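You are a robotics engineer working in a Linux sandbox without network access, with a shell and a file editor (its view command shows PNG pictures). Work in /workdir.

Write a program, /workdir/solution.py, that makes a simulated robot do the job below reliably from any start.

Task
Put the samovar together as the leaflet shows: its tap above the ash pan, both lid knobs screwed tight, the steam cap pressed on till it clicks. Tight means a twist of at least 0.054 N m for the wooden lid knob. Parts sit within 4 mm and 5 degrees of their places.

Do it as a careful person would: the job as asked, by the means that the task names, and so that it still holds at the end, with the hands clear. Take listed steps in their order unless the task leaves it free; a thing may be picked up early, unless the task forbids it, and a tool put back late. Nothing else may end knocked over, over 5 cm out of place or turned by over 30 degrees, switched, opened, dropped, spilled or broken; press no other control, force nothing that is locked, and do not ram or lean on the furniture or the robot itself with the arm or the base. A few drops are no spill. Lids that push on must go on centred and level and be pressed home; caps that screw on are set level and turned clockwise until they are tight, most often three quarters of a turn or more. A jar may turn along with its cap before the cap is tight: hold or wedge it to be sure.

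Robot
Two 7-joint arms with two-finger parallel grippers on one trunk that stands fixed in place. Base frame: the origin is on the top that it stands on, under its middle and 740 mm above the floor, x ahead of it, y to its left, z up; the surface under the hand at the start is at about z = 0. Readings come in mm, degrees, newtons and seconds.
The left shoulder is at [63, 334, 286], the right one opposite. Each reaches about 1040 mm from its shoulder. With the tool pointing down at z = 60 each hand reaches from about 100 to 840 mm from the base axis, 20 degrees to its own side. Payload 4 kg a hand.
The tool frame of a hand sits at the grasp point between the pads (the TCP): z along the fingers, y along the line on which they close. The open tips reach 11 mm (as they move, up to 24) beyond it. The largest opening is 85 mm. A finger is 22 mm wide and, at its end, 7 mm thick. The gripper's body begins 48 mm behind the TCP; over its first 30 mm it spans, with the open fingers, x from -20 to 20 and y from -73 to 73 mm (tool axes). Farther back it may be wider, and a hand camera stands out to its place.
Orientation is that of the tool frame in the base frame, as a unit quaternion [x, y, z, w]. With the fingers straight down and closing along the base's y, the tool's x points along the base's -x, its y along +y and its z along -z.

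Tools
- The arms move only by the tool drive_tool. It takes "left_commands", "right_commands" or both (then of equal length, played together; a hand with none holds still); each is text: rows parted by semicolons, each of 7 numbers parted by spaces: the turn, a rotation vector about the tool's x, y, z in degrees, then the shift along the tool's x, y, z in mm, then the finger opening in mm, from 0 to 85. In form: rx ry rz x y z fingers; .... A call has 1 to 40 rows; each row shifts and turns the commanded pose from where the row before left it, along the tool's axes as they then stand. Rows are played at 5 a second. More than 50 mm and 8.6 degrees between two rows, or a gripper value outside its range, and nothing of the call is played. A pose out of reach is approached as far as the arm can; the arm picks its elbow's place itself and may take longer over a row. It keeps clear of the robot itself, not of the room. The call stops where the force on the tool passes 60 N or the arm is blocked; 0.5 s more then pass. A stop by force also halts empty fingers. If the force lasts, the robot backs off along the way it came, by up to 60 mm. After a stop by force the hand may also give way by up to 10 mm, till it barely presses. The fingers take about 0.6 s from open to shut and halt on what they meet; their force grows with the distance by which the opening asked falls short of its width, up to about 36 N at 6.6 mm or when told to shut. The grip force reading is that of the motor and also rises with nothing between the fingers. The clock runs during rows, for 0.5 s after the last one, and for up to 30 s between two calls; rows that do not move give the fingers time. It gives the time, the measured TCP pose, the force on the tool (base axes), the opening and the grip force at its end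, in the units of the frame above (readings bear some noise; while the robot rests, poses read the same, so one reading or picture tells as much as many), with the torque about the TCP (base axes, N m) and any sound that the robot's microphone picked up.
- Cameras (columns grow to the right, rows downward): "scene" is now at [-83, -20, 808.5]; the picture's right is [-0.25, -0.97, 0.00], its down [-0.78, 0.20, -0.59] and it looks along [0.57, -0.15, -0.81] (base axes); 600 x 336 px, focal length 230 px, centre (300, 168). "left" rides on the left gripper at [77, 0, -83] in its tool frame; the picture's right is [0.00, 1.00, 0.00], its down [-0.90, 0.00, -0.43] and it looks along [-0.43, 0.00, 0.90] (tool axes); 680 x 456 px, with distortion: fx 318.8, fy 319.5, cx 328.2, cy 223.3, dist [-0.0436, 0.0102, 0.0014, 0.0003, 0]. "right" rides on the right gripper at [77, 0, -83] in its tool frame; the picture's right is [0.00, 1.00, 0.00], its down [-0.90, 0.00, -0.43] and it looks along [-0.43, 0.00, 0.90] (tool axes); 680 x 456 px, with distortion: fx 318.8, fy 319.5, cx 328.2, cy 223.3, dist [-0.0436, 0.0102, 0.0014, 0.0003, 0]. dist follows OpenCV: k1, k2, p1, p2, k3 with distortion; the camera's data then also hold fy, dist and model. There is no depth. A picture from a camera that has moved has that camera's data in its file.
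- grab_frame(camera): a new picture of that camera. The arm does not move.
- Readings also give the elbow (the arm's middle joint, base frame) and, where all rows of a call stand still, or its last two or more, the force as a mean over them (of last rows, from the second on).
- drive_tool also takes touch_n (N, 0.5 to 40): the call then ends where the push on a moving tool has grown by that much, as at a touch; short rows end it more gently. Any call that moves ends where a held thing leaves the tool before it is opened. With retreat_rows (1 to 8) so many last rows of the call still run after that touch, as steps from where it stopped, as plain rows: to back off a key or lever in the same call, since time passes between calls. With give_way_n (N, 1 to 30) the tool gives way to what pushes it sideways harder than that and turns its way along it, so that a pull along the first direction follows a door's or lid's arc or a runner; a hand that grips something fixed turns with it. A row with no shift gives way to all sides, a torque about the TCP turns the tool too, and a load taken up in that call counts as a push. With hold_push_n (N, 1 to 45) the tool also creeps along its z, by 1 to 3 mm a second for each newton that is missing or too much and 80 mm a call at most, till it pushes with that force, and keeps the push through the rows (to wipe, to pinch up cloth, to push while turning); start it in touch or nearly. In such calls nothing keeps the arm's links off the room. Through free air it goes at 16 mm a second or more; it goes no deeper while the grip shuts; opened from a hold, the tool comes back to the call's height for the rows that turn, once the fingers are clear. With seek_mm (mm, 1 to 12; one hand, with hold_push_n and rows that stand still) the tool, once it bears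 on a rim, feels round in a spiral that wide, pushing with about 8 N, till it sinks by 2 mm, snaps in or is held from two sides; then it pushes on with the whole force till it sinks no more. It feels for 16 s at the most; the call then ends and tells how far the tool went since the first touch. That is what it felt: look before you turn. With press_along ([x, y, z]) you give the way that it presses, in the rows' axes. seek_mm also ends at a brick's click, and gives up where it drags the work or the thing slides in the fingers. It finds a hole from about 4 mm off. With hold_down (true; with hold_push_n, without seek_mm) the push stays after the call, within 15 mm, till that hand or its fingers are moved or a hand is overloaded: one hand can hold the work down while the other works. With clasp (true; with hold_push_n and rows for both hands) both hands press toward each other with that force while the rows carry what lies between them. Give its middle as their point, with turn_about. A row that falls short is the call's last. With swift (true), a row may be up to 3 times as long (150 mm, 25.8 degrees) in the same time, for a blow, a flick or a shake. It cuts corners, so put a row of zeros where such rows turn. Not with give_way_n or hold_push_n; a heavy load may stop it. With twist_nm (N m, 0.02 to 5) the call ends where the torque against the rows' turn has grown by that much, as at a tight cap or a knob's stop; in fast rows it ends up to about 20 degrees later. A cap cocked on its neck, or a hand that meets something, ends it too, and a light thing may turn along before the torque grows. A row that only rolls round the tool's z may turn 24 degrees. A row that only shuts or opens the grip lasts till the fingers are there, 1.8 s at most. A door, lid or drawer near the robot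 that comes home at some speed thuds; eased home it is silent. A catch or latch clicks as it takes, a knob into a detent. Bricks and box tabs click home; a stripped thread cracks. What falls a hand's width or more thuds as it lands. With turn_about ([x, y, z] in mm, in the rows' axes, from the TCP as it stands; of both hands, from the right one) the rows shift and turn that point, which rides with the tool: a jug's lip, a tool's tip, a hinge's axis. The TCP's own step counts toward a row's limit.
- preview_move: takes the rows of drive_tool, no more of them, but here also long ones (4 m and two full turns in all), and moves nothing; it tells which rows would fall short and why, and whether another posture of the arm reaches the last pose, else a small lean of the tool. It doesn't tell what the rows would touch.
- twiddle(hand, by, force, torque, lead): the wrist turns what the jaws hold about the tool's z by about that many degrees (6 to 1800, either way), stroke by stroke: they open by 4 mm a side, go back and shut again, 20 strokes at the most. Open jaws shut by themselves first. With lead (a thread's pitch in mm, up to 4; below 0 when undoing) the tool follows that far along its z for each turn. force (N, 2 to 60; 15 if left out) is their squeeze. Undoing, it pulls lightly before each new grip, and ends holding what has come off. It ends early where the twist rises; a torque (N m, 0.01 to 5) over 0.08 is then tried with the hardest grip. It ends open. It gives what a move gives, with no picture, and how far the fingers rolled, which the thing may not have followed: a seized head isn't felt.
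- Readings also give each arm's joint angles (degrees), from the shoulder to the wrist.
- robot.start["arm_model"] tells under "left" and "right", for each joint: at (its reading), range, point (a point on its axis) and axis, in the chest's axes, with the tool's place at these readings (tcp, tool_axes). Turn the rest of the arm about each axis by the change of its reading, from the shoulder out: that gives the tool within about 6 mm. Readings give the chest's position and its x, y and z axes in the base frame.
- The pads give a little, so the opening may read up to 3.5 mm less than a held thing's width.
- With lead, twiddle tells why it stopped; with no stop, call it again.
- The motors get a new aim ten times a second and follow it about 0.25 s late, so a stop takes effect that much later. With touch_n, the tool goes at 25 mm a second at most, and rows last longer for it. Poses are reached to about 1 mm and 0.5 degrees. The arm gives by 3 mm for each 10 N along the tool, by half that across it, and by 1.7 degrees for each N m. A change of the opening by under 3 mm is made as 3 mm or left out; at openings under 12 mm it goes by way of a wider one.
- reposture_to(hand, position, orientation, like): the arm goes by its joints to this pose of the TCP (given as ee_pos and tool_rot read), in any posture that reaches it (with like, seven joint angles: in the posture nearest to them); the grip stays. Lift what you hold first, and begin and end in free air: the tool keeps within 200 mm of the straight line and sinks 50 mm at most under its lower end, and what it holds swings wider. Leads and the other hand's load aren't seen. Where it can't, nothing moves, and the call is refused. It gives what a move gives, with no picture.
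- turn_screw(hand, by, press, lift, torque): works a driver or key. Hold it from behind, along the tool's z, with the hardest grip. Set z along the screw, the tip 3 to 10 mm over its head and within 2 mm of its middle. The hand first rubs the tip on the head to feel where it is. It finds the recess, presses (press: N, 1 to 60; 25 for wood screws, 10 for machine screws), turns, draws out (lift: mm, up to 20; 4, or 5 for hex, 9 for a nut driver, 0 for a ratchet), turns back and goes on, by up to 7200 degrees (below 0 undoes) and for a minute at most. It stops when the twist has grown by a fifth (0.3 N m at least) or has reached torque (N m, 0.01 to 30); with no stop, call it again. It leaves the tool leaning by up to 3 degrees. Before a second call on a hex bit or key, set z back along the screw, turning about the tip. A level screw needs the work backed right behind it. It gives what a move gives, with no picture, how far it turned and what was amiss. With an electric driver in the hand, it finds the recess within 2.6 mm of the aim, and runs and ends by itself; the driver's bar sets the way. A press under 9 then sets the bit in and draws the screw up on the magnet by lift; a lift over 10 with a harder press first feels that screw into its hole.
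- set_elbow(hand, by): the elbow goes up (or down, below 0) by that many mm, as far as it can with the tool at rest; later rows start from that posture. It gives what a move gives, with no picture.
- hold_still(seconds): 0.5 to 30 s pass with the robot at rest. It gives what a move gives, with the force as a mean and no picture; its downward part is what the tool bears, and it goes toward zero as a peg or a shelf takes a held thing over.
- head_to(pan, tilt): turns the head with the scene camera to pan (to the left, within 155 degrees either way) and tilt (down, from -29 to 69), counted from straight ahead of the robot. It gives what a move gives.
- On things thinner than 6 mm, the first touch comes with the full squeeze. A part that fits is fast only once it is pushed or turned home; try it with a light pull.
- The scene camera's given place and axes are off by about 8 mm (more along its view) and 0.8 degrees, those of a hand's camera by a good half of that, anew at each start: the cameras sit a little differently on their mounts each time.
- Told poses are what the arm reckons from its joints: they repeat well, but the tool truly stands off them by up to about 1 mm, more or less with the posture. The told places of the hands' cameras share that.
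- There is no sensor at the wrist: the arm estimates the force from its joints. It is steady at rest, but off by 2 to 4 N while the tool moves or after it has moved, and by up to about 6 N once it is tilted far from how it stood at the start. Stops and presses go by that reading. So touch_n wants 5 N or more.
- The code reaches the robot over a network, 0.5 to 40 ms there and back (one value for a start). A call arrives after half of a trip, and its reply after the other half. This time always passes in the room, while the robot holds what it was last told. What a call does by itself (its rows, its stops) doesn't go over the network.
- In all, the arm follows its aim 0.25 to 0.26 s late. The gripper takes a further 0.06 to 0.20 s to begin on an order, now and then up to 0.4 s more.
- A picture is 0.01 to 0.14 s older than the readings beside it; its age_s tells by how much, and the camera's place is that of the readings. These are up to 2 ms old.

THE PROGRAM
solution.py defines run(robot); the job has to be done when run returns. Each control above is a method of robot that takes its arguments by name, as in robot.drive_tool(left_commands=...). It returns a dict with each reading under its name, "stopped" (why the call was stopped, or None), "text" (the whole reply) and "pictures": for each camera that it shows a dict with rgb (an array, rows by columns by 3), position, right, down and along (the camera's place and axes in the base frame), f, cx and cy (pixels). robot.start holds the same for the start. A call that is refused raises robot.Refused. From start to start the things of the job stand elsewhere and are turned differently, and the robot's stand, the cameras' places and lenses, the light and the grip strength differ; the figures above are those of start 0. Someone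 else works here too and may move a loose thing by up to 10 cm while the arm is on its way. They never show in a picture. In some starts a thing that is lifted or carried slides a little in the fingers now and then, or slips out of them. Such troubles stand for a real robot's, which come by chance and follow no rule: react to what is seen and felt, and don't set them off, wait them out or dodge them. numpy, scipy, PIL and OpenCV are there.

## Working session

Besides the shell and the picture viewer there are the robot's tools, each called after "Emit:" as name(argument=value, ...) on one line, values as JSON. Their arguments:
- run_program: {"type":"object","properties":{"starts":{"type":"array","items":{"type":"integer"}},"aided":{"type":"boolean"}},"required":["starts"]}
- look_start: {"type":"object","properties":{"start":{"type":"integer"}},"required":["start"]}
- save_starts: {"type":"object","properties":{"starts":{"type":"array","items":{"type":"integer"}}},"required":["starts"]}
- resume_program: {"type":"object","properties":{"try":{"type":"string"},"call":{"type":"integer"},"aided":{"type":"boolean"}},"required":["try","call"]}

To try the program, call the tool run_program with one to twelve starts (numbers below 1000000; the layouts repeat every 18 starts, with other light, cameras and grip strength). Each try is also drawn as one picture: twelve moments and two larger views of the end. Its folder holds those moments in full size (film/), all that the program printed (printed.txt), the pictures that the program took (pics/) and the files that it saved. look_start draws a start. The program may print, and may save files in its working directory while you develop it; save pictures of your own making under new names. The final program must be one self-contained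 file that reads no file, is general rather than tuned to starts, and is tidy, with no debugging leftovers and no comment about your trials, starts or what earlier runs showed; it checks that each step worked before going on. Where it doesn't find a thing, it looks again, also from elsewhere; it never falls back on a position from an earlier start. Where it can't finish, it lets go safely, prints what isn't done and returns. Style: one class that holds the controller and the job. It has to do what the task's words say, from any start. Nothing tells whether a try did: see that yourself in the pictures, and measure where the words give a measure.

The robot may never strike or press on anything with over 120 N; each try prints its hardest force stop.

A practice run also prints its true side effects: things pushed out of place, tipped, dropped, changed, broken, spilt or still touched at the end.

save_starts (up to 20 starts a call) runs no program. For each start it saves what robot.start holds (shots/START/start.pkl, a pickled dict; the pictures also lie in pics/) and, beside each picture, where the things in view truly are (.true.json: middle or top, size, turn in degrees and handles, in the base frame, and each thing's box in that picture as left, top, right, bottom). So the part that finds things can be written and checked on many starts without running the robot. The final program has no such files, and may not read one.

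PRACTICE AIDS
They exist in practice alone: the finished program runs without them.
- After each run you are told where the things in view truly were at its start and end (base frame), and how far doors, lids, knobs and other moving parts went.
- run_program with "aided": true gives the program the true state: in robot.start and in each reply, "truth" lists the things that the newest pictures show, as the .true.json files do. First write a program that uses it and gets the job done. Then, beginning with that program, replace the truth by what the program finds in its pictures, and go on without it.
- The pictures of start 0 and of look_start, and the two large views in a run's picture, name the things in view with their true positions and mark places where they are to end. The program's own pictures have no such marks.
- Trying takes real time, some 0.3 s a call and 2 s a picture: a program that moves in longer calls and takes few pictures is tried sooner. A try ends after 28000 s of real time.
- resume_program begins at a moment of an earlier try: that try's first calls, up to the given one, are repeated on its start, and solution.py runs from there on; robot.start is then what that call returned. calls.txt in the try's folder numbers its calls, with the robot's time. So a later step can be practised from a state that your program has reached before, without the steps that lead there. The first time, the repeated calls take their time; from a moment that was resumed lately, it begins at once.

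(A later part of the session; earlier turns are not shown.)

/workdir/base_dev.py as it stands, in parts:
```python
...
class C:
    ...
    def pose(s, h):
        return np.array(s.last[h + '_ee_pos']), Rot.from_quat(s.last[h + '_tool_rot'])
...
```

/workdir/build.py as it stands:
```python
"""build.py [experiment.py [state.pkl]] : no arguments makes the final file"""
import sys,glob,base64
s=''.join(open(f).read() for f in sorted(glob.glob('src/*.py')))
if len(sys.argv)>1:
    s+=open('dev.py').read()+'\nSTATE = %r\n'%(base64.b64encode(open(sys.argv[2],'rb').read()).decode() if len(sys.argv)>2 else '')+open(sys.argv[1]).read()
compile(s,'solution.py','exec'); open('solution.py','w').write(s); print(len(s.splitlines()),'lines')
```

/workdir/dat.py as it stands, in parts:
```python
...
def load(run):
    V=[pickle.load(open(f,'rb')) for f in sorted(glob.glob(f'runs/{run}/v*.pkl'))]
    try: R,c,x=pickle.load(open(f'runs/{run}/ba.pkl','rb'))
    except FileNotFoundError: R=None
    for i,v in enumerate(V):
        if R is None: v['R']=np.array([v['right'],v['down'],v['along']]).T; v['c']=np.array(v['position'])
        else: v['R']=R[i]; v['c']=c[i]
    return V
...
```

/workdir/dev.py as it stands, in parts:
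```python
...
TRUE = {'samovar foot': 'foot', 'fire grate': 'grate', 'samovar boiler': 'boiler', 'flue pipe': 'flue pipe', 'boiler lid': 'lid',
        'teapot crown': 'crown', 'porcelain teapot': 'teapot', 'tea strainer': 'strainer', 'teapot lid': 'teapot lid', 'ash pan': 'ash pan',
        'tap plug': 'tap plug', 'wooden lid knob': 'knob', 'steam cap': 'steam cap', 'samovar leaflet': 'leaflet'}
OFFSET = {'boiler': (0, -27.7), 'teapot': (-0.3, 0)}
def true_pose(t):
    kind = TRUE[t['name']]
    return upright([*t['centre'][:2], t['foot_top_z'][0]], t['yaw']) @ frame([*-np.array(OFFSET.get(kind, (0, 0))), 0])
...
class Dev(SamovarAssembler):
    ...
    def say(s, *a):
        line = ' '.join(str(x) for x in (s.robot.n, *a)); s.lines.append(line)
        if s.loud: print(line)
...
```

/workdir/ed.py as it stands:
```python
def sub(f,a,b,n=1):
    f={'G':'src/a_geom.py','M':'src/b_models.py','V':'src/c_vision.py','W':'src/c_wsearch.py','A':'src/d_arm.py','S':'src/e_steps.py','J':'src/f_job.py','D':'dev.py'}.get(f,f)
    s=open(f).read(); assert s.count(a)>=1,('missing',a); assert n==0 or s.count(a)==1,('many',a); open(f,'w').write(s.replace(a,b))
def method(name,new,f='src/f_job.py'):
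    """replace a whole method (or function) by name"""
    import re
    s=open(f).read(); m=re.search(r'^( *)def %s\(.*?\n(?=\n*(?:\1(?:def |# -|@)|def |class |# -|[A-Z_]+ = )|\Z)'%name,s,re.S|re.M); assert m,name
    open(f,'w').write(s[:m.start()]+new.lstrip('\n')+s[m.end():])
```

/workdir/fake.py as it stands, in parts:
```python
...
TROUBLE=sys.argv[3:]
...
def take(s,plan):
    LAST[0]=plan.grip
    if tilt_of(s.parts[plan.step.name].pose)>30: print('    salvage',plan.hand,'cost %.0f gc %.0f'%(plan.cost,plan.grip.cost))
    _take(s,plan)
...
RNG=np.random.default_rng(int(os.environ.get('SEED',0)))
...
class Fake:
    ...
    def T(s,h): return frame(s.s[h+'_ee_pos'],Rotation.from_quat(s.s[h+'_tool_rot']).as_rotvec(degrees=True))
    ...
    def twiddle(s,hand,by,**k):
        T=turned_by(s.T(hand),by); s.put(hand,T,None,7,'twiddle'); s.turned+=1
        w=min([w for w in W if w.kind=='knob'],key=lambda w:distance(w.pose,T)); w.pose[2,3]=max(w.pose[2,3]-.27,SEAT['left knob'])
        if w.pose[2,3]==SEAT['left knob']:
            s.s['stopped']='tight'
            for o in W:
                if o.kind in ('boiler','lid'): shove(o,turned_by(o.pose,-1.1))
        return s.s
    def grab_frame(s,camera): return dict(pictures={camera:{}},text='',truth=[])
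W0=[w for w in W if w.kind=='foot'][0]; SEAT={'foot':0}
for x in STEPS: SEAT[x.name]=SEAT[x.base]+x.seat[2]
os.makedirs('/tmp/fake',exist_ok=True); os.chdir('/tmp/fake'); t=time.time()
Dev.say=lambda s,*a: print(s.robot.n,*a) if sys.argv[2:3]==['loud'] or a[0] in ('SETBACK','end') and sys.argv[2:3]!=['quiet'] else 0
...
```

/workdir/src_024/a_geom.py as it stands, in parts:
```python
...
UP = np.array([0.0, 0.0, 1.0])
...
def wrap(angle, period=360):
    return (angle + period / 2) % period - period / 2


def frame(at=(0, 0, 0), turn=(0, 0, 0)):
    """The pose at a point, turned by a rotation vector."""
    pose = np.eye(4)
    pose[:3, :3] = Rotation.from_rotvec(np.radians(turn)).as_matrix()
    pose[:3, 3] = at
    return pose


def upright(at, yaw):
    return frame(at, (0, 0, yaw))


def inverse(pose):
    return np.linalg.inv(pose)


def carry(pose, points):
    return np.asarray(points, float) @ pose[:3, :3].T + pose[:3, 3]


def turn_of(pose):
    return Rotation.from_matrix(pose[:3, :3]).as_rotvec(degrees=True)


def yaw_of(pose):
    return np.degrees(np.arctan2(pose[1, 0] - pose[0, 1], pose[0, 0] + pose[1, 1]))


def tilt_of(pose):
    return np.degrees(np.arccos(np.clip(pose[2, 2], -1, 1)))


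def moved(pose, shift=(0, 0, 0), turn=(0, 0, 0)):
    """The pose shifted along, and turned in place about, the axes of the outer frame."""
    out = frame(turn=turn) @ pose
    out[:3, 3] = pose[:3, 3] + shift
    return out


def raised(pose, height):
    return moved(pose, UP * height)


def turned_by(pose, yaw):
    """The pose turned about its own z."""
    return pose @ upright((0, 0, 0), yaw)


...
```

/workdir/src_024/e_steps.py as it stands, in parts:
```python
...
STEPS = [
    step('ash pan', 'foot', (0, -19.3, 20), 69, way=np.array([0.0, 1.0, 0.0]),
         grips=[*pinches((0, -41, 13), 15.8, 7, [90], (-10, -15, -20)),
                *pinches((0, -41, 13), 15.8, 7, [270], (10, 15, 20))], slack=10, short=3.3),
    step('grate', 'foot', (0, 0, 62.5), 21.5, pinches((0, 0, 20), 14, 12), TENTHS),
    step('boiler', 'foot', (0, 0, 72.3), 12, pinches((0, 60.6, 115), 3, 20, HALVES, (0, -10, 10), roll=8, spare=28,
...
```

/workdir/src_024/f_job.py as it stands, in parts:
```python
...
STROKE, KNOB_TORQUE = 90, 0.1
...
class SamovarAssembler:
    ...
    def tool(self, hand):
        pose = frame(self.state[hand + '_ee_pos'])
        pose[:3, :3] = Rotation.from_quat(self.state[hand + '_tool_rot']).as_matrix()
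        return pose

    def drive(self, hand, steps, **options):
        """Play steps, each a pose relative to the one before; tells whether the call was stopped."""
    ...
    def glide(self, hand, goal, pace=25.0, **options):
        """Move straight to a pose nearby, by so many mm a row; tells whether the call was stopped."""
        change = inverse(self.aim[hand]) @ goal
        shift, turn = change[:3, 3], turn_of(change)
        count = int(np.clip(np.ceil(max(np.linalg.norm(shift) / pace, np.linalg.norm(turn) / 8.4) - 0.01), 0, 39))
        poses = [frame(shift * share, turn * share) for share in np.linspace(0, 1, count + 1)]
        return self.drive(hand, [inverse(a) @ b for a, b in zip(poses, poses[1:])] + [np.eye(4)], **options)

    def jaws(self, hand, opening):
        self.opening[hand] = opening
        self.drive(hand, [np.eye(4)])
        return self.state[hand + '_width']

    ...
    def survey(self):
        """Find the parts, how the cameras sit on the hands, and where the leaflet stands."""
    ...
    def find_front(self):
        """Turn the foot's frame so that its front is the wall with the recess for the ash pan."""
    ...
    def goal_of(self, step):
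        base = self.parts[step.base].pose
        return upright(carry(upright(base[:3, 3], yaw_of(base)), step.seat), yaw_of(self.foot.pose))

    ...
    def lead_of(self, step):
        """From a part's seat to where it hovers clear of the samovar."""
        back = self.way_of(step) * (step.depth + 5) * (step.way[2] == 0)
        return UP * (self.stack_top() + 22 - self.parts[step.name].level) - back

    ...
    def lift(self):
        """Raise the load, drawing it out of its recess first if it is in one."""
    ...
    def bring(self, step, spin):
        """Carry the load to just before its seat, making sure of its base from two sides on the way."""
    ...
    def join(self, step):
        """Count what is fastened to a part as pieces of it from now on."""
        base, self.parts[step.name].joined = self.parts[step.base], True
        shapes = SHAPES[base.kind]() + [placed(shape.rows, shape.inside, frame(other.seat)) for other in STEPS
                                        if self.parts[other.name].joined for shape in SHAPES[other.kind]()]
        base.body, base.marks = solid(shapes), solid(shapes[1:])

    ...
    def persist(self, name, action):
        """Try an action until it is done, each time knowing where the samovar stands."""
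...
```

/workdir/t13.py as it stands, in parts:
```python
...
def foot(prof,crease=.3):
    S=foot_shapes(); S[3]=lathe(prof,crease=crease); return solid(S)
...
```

```bash
cd /workdir && python - <<'EOF' > /tmp/roles.txt
import glob,pickle
R={}
for k,st in enumerate((152,167,153,156,142,139,150,151,158,136,137,141)):
    run=[r for r in glob.glob('runs/0*_start%d'%st) if r[5:8] in('018','024')][0]
    t=next(t for s in pickle.load(open(run+'/shots.pkl','rb')) for t in s['truth'] if t['name']=='samovar foot'); R[k]=t['centre'][:2]
print('ROLES =',R)
EOF
cat /tmp/roles.txt; cat /tmp/roles.txt > x9.py; cat >> x9.py <<'EOF'
def TT(d, name): return next((t for t in d.robot.truth if t['name'] == name), None)
def snap(d, h):
    live = TT(d, 'samovar boiler'); d.robot.grab_frame(camera=h); f, b = TT(d, 'samovar foot'), TT(d, 'samovar boiler')
    if f: d.F = np.array([*f['centre'][:2], f['yaw']])
    if b: d.B = np.array([*b['centre'], b['yaw'], b['tilt']]); d.bt = b
    return d.F.copy(), d.B.copy(), live == b
def boiler_trials(d, role):
    rng = np.random.default_rng(role)
    for st in STEPS[:2 * (role % 2)]: d.persist(st.name, partial(d.put_on, st))
    if not d.front_known: d.find_front()
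    step, part = STEPS[2], d.parts['boiler']
    plan = d.plan(step, part.pose, d.goal_of(step), d.lead_of(step)); h, grip = plan.hand, plan.grip
    d.take(plan); d.lift(); d.bring(step, 0); inhand = d.held.pose; d.held = None
    F, B, _ = snap(d, h); off = np.r_[d.foot.pose[:2, 3], yaw_of(d.foot.pose)] - F; t0 = d.state['time_s']
    def axis(F, yaw): return upright((*(F + off)[:2], part.level), yaw + off[2])
    def jolt(a, b): return np.abs(a[0] - b[0]).max() > 2 or b[1][4] > 2 and a[1][4] < 2
    conds = [(m, y) for m in ('touch', 'settle', 'press', 'drop') for y in (0, 3.5, 7.5)]; queue = []; first = True
    while d.state['time_s'] < t0 + 430:
        if not queue: queue = [conds[i] for i in rng.permutation(len(conds))]
        mode, yaw = queue.pop(); yaw *= rng.choice([-1, 1])
        a = snap(d, h); seat = axis(a[0], a[0][2] + yaw)
        d.glide(h, raised(seat, 13 if first else 4) @ inverse(inhand), 4); first = False
        lag = ((d.aim[h] - d.tool(h)) @ inhand)[:3, 3] * [1, 1, 0]; end = moved(seat, lag) @ inverse(inhand)
        if mode == 'drop': d.glide(h, raised(end, 2.5), 1.5, touch_n=5)
        else:
            d.glide(h, raised(end, -4.5), 1.5, touch_n=5)
            if mode != 'touch': d.glide(h, raised(d.aim[h], -2 if mode == 'settle' else -5), 1.5)
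        Fz = d.state[h + '_ft_force']; b = snap(d, h); d.jaws(h, 25); c = snap(d, h)
        ok = c[1][4] <= 1 and c[1][2] <= 136
        if c[1][2] < 120 or c[1][4] > 25: d.say('TRIAL', mode, yaw, 'THROWN', b[:2], c[:2]); return
        if ok: d.glide(h, axis(c[0], c[1][3]) @ grip.pose, 5)
        d.jaws(h, 0); e = snap(d, h)
        if ok and not jolt(c, e) and e[1][2] <= 137: inhand = inverse(d.tool(h)) @ axis(e[0], e[1][3]); d.glide(h, raised(d.aim[h], 4), 2); g = snap(d, h)
        else:
            d.glide(h, raised(d.aim[h], 17), 4); g = snap(d, h); first = True
            if g[1][2] < 120 or d.state[h + '_width'] < 2: d.say('TRIAL', mode, yaw, 'LOST', b[:2], c[:2], e[:2], g[:2]); return
            P = true_pose(d.bt); P[2, 3] = g[1][2] - 62.7; inhand = inverse(d.tool(h)) @ moved(P, (*off[:2], 0))
        d.say('TRIAL', mode, yaw, 'rel %d' % wrap(b[1][3] - b[0][2]), 'z%d t%d' % (b[1][2], b[1][4]), 'F', np.array(Fz), 'jolts', ''.join(k for k, u, v in (('D', a, b), ('O', b, c), ('S', c, e), ('U', e, g)) if jolt(u, v)) or '-',
              'ok' * int(ok), 'dF', c[0] - b[0], 'B', c[1], 'live', c[2])
def yaws(d, h):
    d.robot.grab_frame(camera=h); T = {t['name']: t for t in d.robot.truth}
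    k = min([t for t in d.robot.truth if 'knob' in t['name']], key=lambda t: np.linalg.norm(t['centre'] - d.tool(h)[:3, 3]))
    return 'L%d B%d' % tuple(wrap(T[n]['yaw'] - d.F[2]) if n in T else 99 for n in ('boiler lid', 'samovar boiler')) + ' K%d' % wrap(k['yaw'] - T['boiler lid']['yaw']), k['centre'], T['boiler lid']['centre']
def stroke(d, h, middle, v, sense=1):
    kind, span, a, b = v; d.opening[h] = 29
    d.glide(h, turned_by(middle, -sense * span / 2))
    if kind == 'tw':
        d.state = d.robot.twiddle(hand=h, by=sense * span, force=a, torque=b, lead=1.0); d.aim[h] = d.tool(h)
        return d.state['stopped'], re.findall(r'rolled: (\S+)', d.state['text'])
    d.jaws(h, 0); t = d.tool(h); rows = int(round(span / a))
    stopped = d.drive(h, [frame(turn=UP * sense * span / rows)] * rows, **(dict(twist_nm=b) if sense > 0 else {}))
    info = '%.0f F%s T%.2f %s' % (turn_of(inverse(t) @ d.tool(h))[2], np.array(d.state[h + '_ft_force']), d.state[h + '_wrist_torque'][2], str(stopped)[:40] * bool(stopped))
    d.jaws(h, 29); return stopped, info
VARIANTS = [('tw', 90, 15, 0.1), ('tw', 60, 6, 0.075), ('man', 90, 8, 0.08), ('man', 120, 15, 0.08), ('tw', 60, 15, 0.075), ('man', 60, 5, 0.08)]
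def knob_trials(d, role):
    d.find_front(); d.F = np.array([0, 0, round(yaw_of(d.foot.pose))]); todo = [VARIANTS[role % 6], VARIANTS[(role + 2) % 4]]
    def screw(h):
        v = todo.pop(0); middle = d.aim[h]; d.say('KNOB', v, *yaws(d, h)); turned = 0
        def until_tight(v, middle, turned):
            stops = 0
            for count in range(40):
                stopped, info = stroke(d, h, raised(middle, -min(turned, 1440) / 450), v); turned += v[1] * (not stopped)
                d.say(' STROKE', 't%.0f' % d.state['time_s'], info, *yaws(d, h), 'STOP' * bool(stopped)); stops = stops + 1 if stopped else 0
                if stops == 2: return
        until_tight(v, middle, 0)
        k = role
        while not todo and d.state['time_s'] < 560:
            k += 1; v = VARIANTS[k % 6]; d.opening[h] = 29
            stroke(d, h, raised(middle, -3.2), ('man', 50 + 11 * (k % 5), 8, 0), -1); d.say('AGAIN', v, *yaws(d, h)); until_tight(v, middle, 1440)
        d.glide(h, raised(middle, -3))
    d.screw_tight = screw
    for st in STEPS:
        if st.kind in ('boiler', 'flue pipe', 'lid', 'knob'): d.persist(st.name, partial(d.put_on, st))
def experiment(d):
    d.survey(); role = min(ROLES, key=lambda k: np.linalg.norm(d.foot.pose[:2, 3] - ROLES[k]))
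    (boiler_trials if role < 6 else knob_trials)(d, role)
EOF
python build.py x9.py; sed -n 1,54p fake.py
```

```text
ROLES = {0: [502.0, -192.0], 1: [378.0, 84.0], 2: [464.0, -176.0], 3: [493.0, -167.0], 4: [514.0, -176.0], 5: [474.0, -192.0], 6: [474.0, -153.0], 7: [472.0, -209.0], 8: [496.0, -201.0], 9: [484.0, -212.0], 10: [516.0, -187.0], 11: [505.0, -216.0]}
2058 lines
"""a kinematic stand-in with oracle vision, to catch plain bugs: python fake.py START [loud] [trouble...]"""
import sys,pickle,json,glob,os,numpy as np,time
exec(open('solution.py').read())
st=sys.argv[1]; S=pickle.load(open(f'shots/{st}/start.pkl','rb')); truth=[]
for f in glob.glob(f'shots/{st}/pics/*.true.json'):
    for t in json.load(open(f))['things']:
        if not any(t['name']==u['name'] and t['centre']==u['centre'] for u in truth): truth.append(t)
TROUBLE=sys.argv[3:]
W=[Record(kind=TRUE[t['name']],pose=true_pose(t),t=t) for t in truth if t['name'] in TRUE]
LEAF=[w for w in W if w.kind=='leaflet']; W=[w for w in W if w.kind!='leaflet']
assert len(W)==14,[w.kind for w in W]
def nearest(body,pose):
    k=([k for k in SHAPES if body_of(k) is body]+['lid'])[0]
    return min([w for w in W if w.kind==k],key=lambda w:distance(w.pose,pose))
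def like(w,pose):
    p=w.pose; per={'grate':36,'foot':90,'tap plug':180,'lid':360,'ash pan':360,'boiler':360,'teapot':360}.get(w.kind,1e-3)
    d=yaw_of(inverse(p)@pose); return turned_by(p,d-wrap(d,per))
def fit(tracks,views,others=(),scales=(),mount=None):
    for t in tracks:
        w=nearest(t.body,t.pose); ok=distance(w.pose,t.pose)<(30 if w.kind=='boiler' else 14) and len(views)
        t.score=.7 if ok else .1; t.seen=100
        if ok: t.pose=like(w,t.pose)
    return tracks[0]
likeliest=lambda views,body,pose,*a,**k:pose
facing=lambda views,kind,pose:pose
def recess_contrast(view,foot): return .5*(abs(yaw_of(inverse(nearest(body_of('foot'),foot).pose)@foot))<10)
def leaflet_face(views):
    if not LEAF: return np.zeros((0,3))
    t=LEAF[0].t; P=upright([*t['centre'][:2],0],t['yaw'])
    return carry(P,[(x,-96+z*.5,z) for x in range(-210,211,10) for z in range(0,270,10)])
def free_pixels(v): return None
def make_view(p,m=None): return Record(pose=frame(p['position']),told=frame(p['position']),screens=[])
def search(s,parts,views):
    for p in parts: p.lost=True
    for p in parts:
        c=[w for w in W if w.kind==p.kind and not any(q.pose is not None and not q.lost and q.kind==p.kind and distance(q.pose,w.pose)<9 for q in s.parts.values())
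           and sum(np.linalg.norm((v.pose-w.pose)[:2,3])<250 for v in views)>1]
        if c: p.pose=turned_by(c[0].pose,90*(p.kind=='foot')); p.lost=False
def calibrate(s,h,views): s.mounts[h].known=any(v.hand==h for v in views)
def examine(s,part):
    hand=s.nearest_hand(middle_of(part)); spot=middle_of(part); side=np.degrees(np.arctan2(*(SHOULDER[hand][:2]-spot)[::-1])); s.make_way_for(hand); v=s.look_from(hand,part,(side-65,side+65),-15)
    if len(v)<2: print('   examine views',len(v),spot)
    part.pose=nearest(part.body,part.pose).pose
    if 30<tilt_of(part.pose)<170 and part.kind!='tap plug': part.pose=min((turned_by(part.pose,a) for a in range(360)),key=lambda P:P[2,0])
    return Record(pose=part.pose,score=.7,seen=100)
SamovarAssembler.examine=examine
LAST=[0]; _take=SamovarAssembler.take
def take(s,plan):
    LAST[0]=plan.grip
    if tilt_of(s.parts[plan.step.name].pose)>30: print('    salvage',plan.hand,'cost %.0f gc %.0f'%(plan.cost,plan.grip.cost))
    _take(s,plan)
SamovarAssembler.take=take
RNG=np.random.default_rng(int(os.environ.get('SEED',0)))
SamovarAssembler.search=search; SamovarAssembler.calibrate=calibrate
```

```bash
cd /workdir && python - <<'EOF'
from ed import *
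sub('fake.py',"    def grab_frame(s,camera): return dict(pictures={camera:{}},text='',truth=[])","""    def grab_frame(s,camera):
        N={v:k for k,v in TRUE.items()}
        T=[dict(name=N[w.kind],centre=carry(w.pose,[*OFFSET.get(w.kind,(0,0)),62.7 if w.kind=='boiler' else 10]).round().tolist(),yaw=round(yaw_of(w.pose)),tilt=round(tilt_of(w.pose)),foot_top_z=[w.pose[2,3],0]) for w in W]
        return dict(pictures={camera:{}},text='',truth=T*('live' in TROUBLE))""")
sub('fake.py',"            T=T2\n","            T=T2\n            if 'twist_nm' in k and RNG.random()<.1: stop='twist'; break\n")
EOF
for r in 0 1 6 8; do sed "s/role = min(ROLES.*/role = $r/" x9.py > /tmp/x9r.py; python build.py /tmp/x9r.py >/dev/null; timeout 250 python fake.py 0 loud live 2>&1 | grep -E 'TRIAL|KNOB|STROKE|AGAIN|Error|File|sim ' | tail -4 | cut -c1-200; done
```

```text
826 TRIAL drop 0 rel 0 z135 t0 F [0. 0. 0.] jolts - ok dF [0. 0. 0.] B [ 530. -180.  135.   58.    0.] live True
837 TRIAL touch -3.5 rel -3 z135 t0 F [0. 0. 0.] jolts - ok dF [0. 0. 0.] B [ 529. -181.  135.   55.    0.] live False
847 TRIAL drop -3.5 rel -4 z137 t0 F [0. 0. 0.] jolts -  dF [0. 0. 0.] B [ 529. -181.  137.   54.    0.] live False
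0 sim 528 {'drive': 450, 'roll': 47, 'reposture': 31} cpu 4
891 TRIAL press 0 rel 0 z130 t0 F [0. 0. 0.] jolts - ok dF [0. 0. 0.] B [ 529. -179.  130.   58.    0.] live False
902 TRIAL drop 0 rel 0 z135 t0 F [0. 0. 0.] jolts - ok dF [0. 0. 0.] B [ 529. -179.  135.   58.    0.] live False
912 TRIAL drop 3.5 rel 3 z138 t0 F [0. 0. 0.] jolts -  dF [0. 0. 0.] B [ 530. -178.  138.   61.    0.] live False
0 sim 589 {'drive': 493, 'roll': 47, 'reposture': 49} cpu 8
280 AGAIN ('tw', 60, 6, 0.075) L-9 B-4 K107 [536.0, -125.0, 213.0] [506.0, -164.0, 200.0]
283  STROKE t571 [] L-11 B-5 K106 [538.0, -126.0, 213.0] [506.0, -164.0, 200.0] STOP
286  STROKE t581 [] L-13 B-7 K106 [539.0, -128.0, 213.0] [506.0, -164.0, 200.0] STOP
0 sim 608 {'drive': 196, 'roll': 78, 'reposture': 83, 'twiddle': 252} cpu 11
  File "<string>", line 1879, in call
  File "/workdir/fake.py", line 88, in drive_tool
AssertionError: [0.0, 0.0, 15.0, 0.0, 0.0, 0.0, 0.0]
0 sim 254 {'drive': 104, 'roll': 77, 'reposture': 74} cpu 10
```

```bash
cd /workdir && ls && cat x9.py && wc -l src/*.py
```

```text
ba.py
base_dev.py
build.py
dat.py
dev.py
ed.py
el.py
fake.py
fin.py
kin0.py
l2.sh
leaf.py
lg.py
ln.sh
models_dev.py
models_init.py
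mont.py
mounts.pkl
mv.py
off.py
ov.py
pics
pos.pkl
refine.py
runs
sc.py
shots
solution.py
src
src_016
src_017
src_018
src_024
start0
t1.py
t10.py
t11.py
t12.py
t13.py
t14.py
t15.py
t16.py
t17.py
t18.py
t19.py
t2.py
t20.py
t21.py
t22.py
t23.py
t24.py
t25.py
t3.py
t4.py
t5.py
t6.py
t7.py
t8.py
t9.py
tmp1.py
v1.py
v2.py
x1.py
x2.py
x3.py
x4.py
x5.py
x6.py
x7.py
x8.py
x9.py
xa.py
yw.py
ROLES = {0: [502.0, -192.0], 1: [378.0, 84.0], 2: [464.0, -176.0], 3: [493.0, -167.0], 4: [514.0, -176.0], 5: [474.0, -192.0], 6: [474.0, -153.0], 7: [472.0, -209.0], 8: [496.0, -201.0], 9: [484.0, -212.0], 10: [516.0, -187.0], 11: [505.0, -216.0]}
def TT(d, name): return next((t for t in d.robot.truth if t['name'] == name), None)
def snap(d, h):
    live = TT(d, 'samovar boiler'); d.robot.grab_frame(camera=h); f, b = TT(d, 'samovar foot'), TT(d, 'samovar boiler')
    if f: d.F = np.array([*f['centre'][:2], f['yaw']])
    if b: d.B = np.array([*b['centre'], b['yaw'], b['tilt']]); d.bt = b
    return d.F.copy(), d.B.copy(), live == b
def boiler_trials(d, role):
    rng = np.random.default_rng(role)
    for st in STEPS[:2 * (role % 2)]: d.persist(st.name, partial(d.put_on, st))
    if not d.front_known: d.find_front()
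    step, part = STEPS[2], d.parts['boiler']
    plan = d.plan(step, part.pose, d.goal_of(step), d.lead_of(step)); h, grip = plan.hand, plan.grip
    d.take(plan); d.lift(); d.bring(step, 0); inhand = d.held.pose; d.held = None
    F, B, _ = snap(d, h); off = np.r_[d.foot.pose[:2, 3], yaw_of(d.foot.pose)] - F; t0 = d.state['time_s']
    def axis(F, yaw): return upright((*(F + off)[:2], part.level), yaw + off[2])
    def jolt(a, b): return np.abs(a[0] - b[0]).max() > 2 or b[1][4] > 2 and a[1][4] < 2
    conds = [(m, y) for m in ('touch', 'settle', 'press', 'drop') for y in (0, 3.5, 7.5)]; queue = []; first = True
    while d.state['time_s'] < t0 + 430:
        if not queue: queue = [conds[i] for i in rng.permutation(len(conds))]
        mode, yaw = queue.pop(); yaw *= rng.choice([-1, 1])
        a = snap(d, h); seat = axis(a[0], a[0][2] + yaw)
        d.glide(h, raised(seat, 13 if first else 4) @ inverse(inhand), 4); first = False
        lag = ((d.aim[h] - d.tool(h)) @ inhand)[:3, 3] * [1, 1, 0]; end = moved(seat, lag) @ inverse(inhand)
        if mode == 'drop': d.glide(h, raised(end, 2.5), 1.5, touch_n=5)
        else:
            d.glide(h, raised(end, -4.5), 1.5, touch_n=5)
            if mode != 'touch': d.glide(h, raised(d.aim[h], -2 if mode == 'settle' else -5), 1.5)
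        Fz = d.state[h + '_ft_force']; b = snap(d, h); d.jaws(h, 25); c = snap(d, h)
        ok = c[1][4] <= 1 and c[1][2] <= 136
        if c[1][2] < 120 or c[1][4] > 25: d.say('TRIAL', mode, yaw, 'THROWN', b[:2], c[:2]); return
        if ok: d.glide(h, axis(c[0], c[1][3]) @ grip.pose, 5)
        d.jaws(h, 0); e = snap(d, h)
        if ok and not jolt(c, e) and e[1][2] <= 137: inhand = inverse(d.tool(h)) @ axis(e[0], e[1][3]); d.glide(h, raised(d.aim[h], 4), 2); g = snap(d, h)
        else:
            d.glide(h, raised(d.aim[h], 17), 4); g = snap(d, h); first = True
            if g[1][2] < 120 or d.state[h + '_width'] < 2: d.say('TRIAL', mode, yaw, 'LOST', b[:2], c[:2], e[:2], g[:2]); return
            P = true_pose(d.bt); P[2, 3] = g[1][2] - 62.7; inhand = inverse(d.tool(h)) @ moved(P, (*off[:2], 0))
        d.say('TRIAL', mode, yaw, 'rel %d' % wrap(b[1][3] - b[0][2]), 'z%d t%d' % (b[1][2], b[1][4]), 'F', np.array(Fz), 'jolts', ''.join(k for k, u, v in (('D', a, b), ('O', b, c), ('S', c, e), ('U', e, g)) if jolt(u, v)) or '-',
              'ok' * int(ok), 'dF', c[0] - b[0], 'B', c[1], 'live', c[2])
def yaws(d, h):
    d.robot.grab_frame(camera=h); T = {t['name']: t for t in d.robot.truth}
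    k = min([t for t in d.robot.truth if 'knob' in t['name']], key=lambda t: np.linalg.norm(t['centre'] - d.tool(h)[:3, 3]))
    return 'L%d B%d' % tuple(wrap(T[n]['yaw'] - d.F[2]) if n in T else 99 for n in ('boiler lid', 'samovar boiler')) + ' K%d' % wrap(k['yaw'] - T['boiler lid']['yaw']), k['centre'], T['boiler lid']['centre']
def stroke(d, h, middle, v, sense=1):
    kind, span, a, b = v; d.opening[h] = 29
    d.glide(h, turned_by(middle, -sense * span / 2))
    if kind == 'tw':
        d.state = d.robot.twiddle(hand=h, by=sense * span, force=a, torque=b, lead=1.0); d.aim[h] = d.tool(h)
        return d.state['stopped'], re.findall(r'rolled: (\S+)', d.state['text'])
    d.jaws(h, 0); t = d.tool(h); rows = int(round(span / a))
    stopped = d.drive(h, [frame(turn=UP * sense * span / rows)] * rows, **(dict(twist_nm=b) if sense > 0 else {}))
    info = '%.0f F%s T%.2f %s' % (turn_of(inverse(t) @ d.tool(h))[2], np.array(d.state[h + '_ft_force']), d.state[h + '_wrist_torque'][2], str(stopped)[:40] * bool(stopped))
    d.jaws(h, 29); return stopped, info
VARIANTS = [('tw', 90, 15, 0.1), ('tw', 60, 6, 0.075), ('man', 90, 8, 0.08), ('man', 120, 15, 0.08), ('tw', 60, 15, 0.075), ('man', 60, 5, 0.08)]
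def knob_trials(d, role):
    d.find_front(); d.F = np.array([0, 0, round(yaw_of(d.foot.pose))]); todo = [VARIANTS[role % 6], VARIANTS[(role + 2) % 4]]
    def screw(h):
        v = todo.pop(0); middle = d.aim[h]; d.say('KNOB', v, *yaws(d, h)); turned = 0
        def until_tight(v, middle, turned):
            stops = 0
            for count in range(40):
                stopped, info = stroke(d, h, raised(middle, -min(turned, 1440) / 450), v); turned += v[1] * (not stopped)
                d.say(' STROKE', 't%.0f' % d.state['time_s'], info, *yaws(d, h), 'STOP' * bool(stopped)); stops = stops + 1 if stopped else 0
                if stops == 2: return
        until_tight(v, middle, 0)
        k = role
        while not todo and d.state['time_s'] < 560:
            k += 1; v = VARIANTS[k % 6]; d.opening[h] = 29
            stroke(d, h, raised(middle, -3.2), ('man', 50 + 11 * (k % 5), 8, 0), -1); d.say('AGAIN', v, *yaws(d, h)); until_tight(v, middle, 1440)
        d.glide(h, raised(middle, -3))
    d.screw_tight = screw
    for st in STEPS:
        if st.kind in ('boiler', 'flue pipe', 'lid', 'knob'): d.persist(st.name, partial(d.put_on, st))
def experiment(d):
    d.survey(); role = min(ROLES, key=lambda k: np.linalg.norm(d.foot.pose[:2, 3] - ROLES[k]))
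    (boiler_trials if role < 6 else knob_trials)(d, role)
  227 src/a_geom.py
  174 src/b_models.py
  202 src/c_vision.py
  160 src/c_wsearch.py
   89 src/d_arm.py
   83 src/e_steps.py
  925 src/f_job.py
 1860 total
```

```bash
cd /workdir && python build.py x9.py && tail -5 solution.py
```

```text
2058 lines
    for st in STEPS:
        if st.kind in ('boiler', 'flue pipe', 'lid', 'knob'): d.persist(st.name, partial(d.put_on, st))
def experiment(d):
    d.survey(); role = min(ROLES, key=lambda k: np.linalg.norm(d.foot.pose[:2, 3] - ROLES[k]))
    (boiler_trials if role < 6 else knob_trials)(d, role)
```

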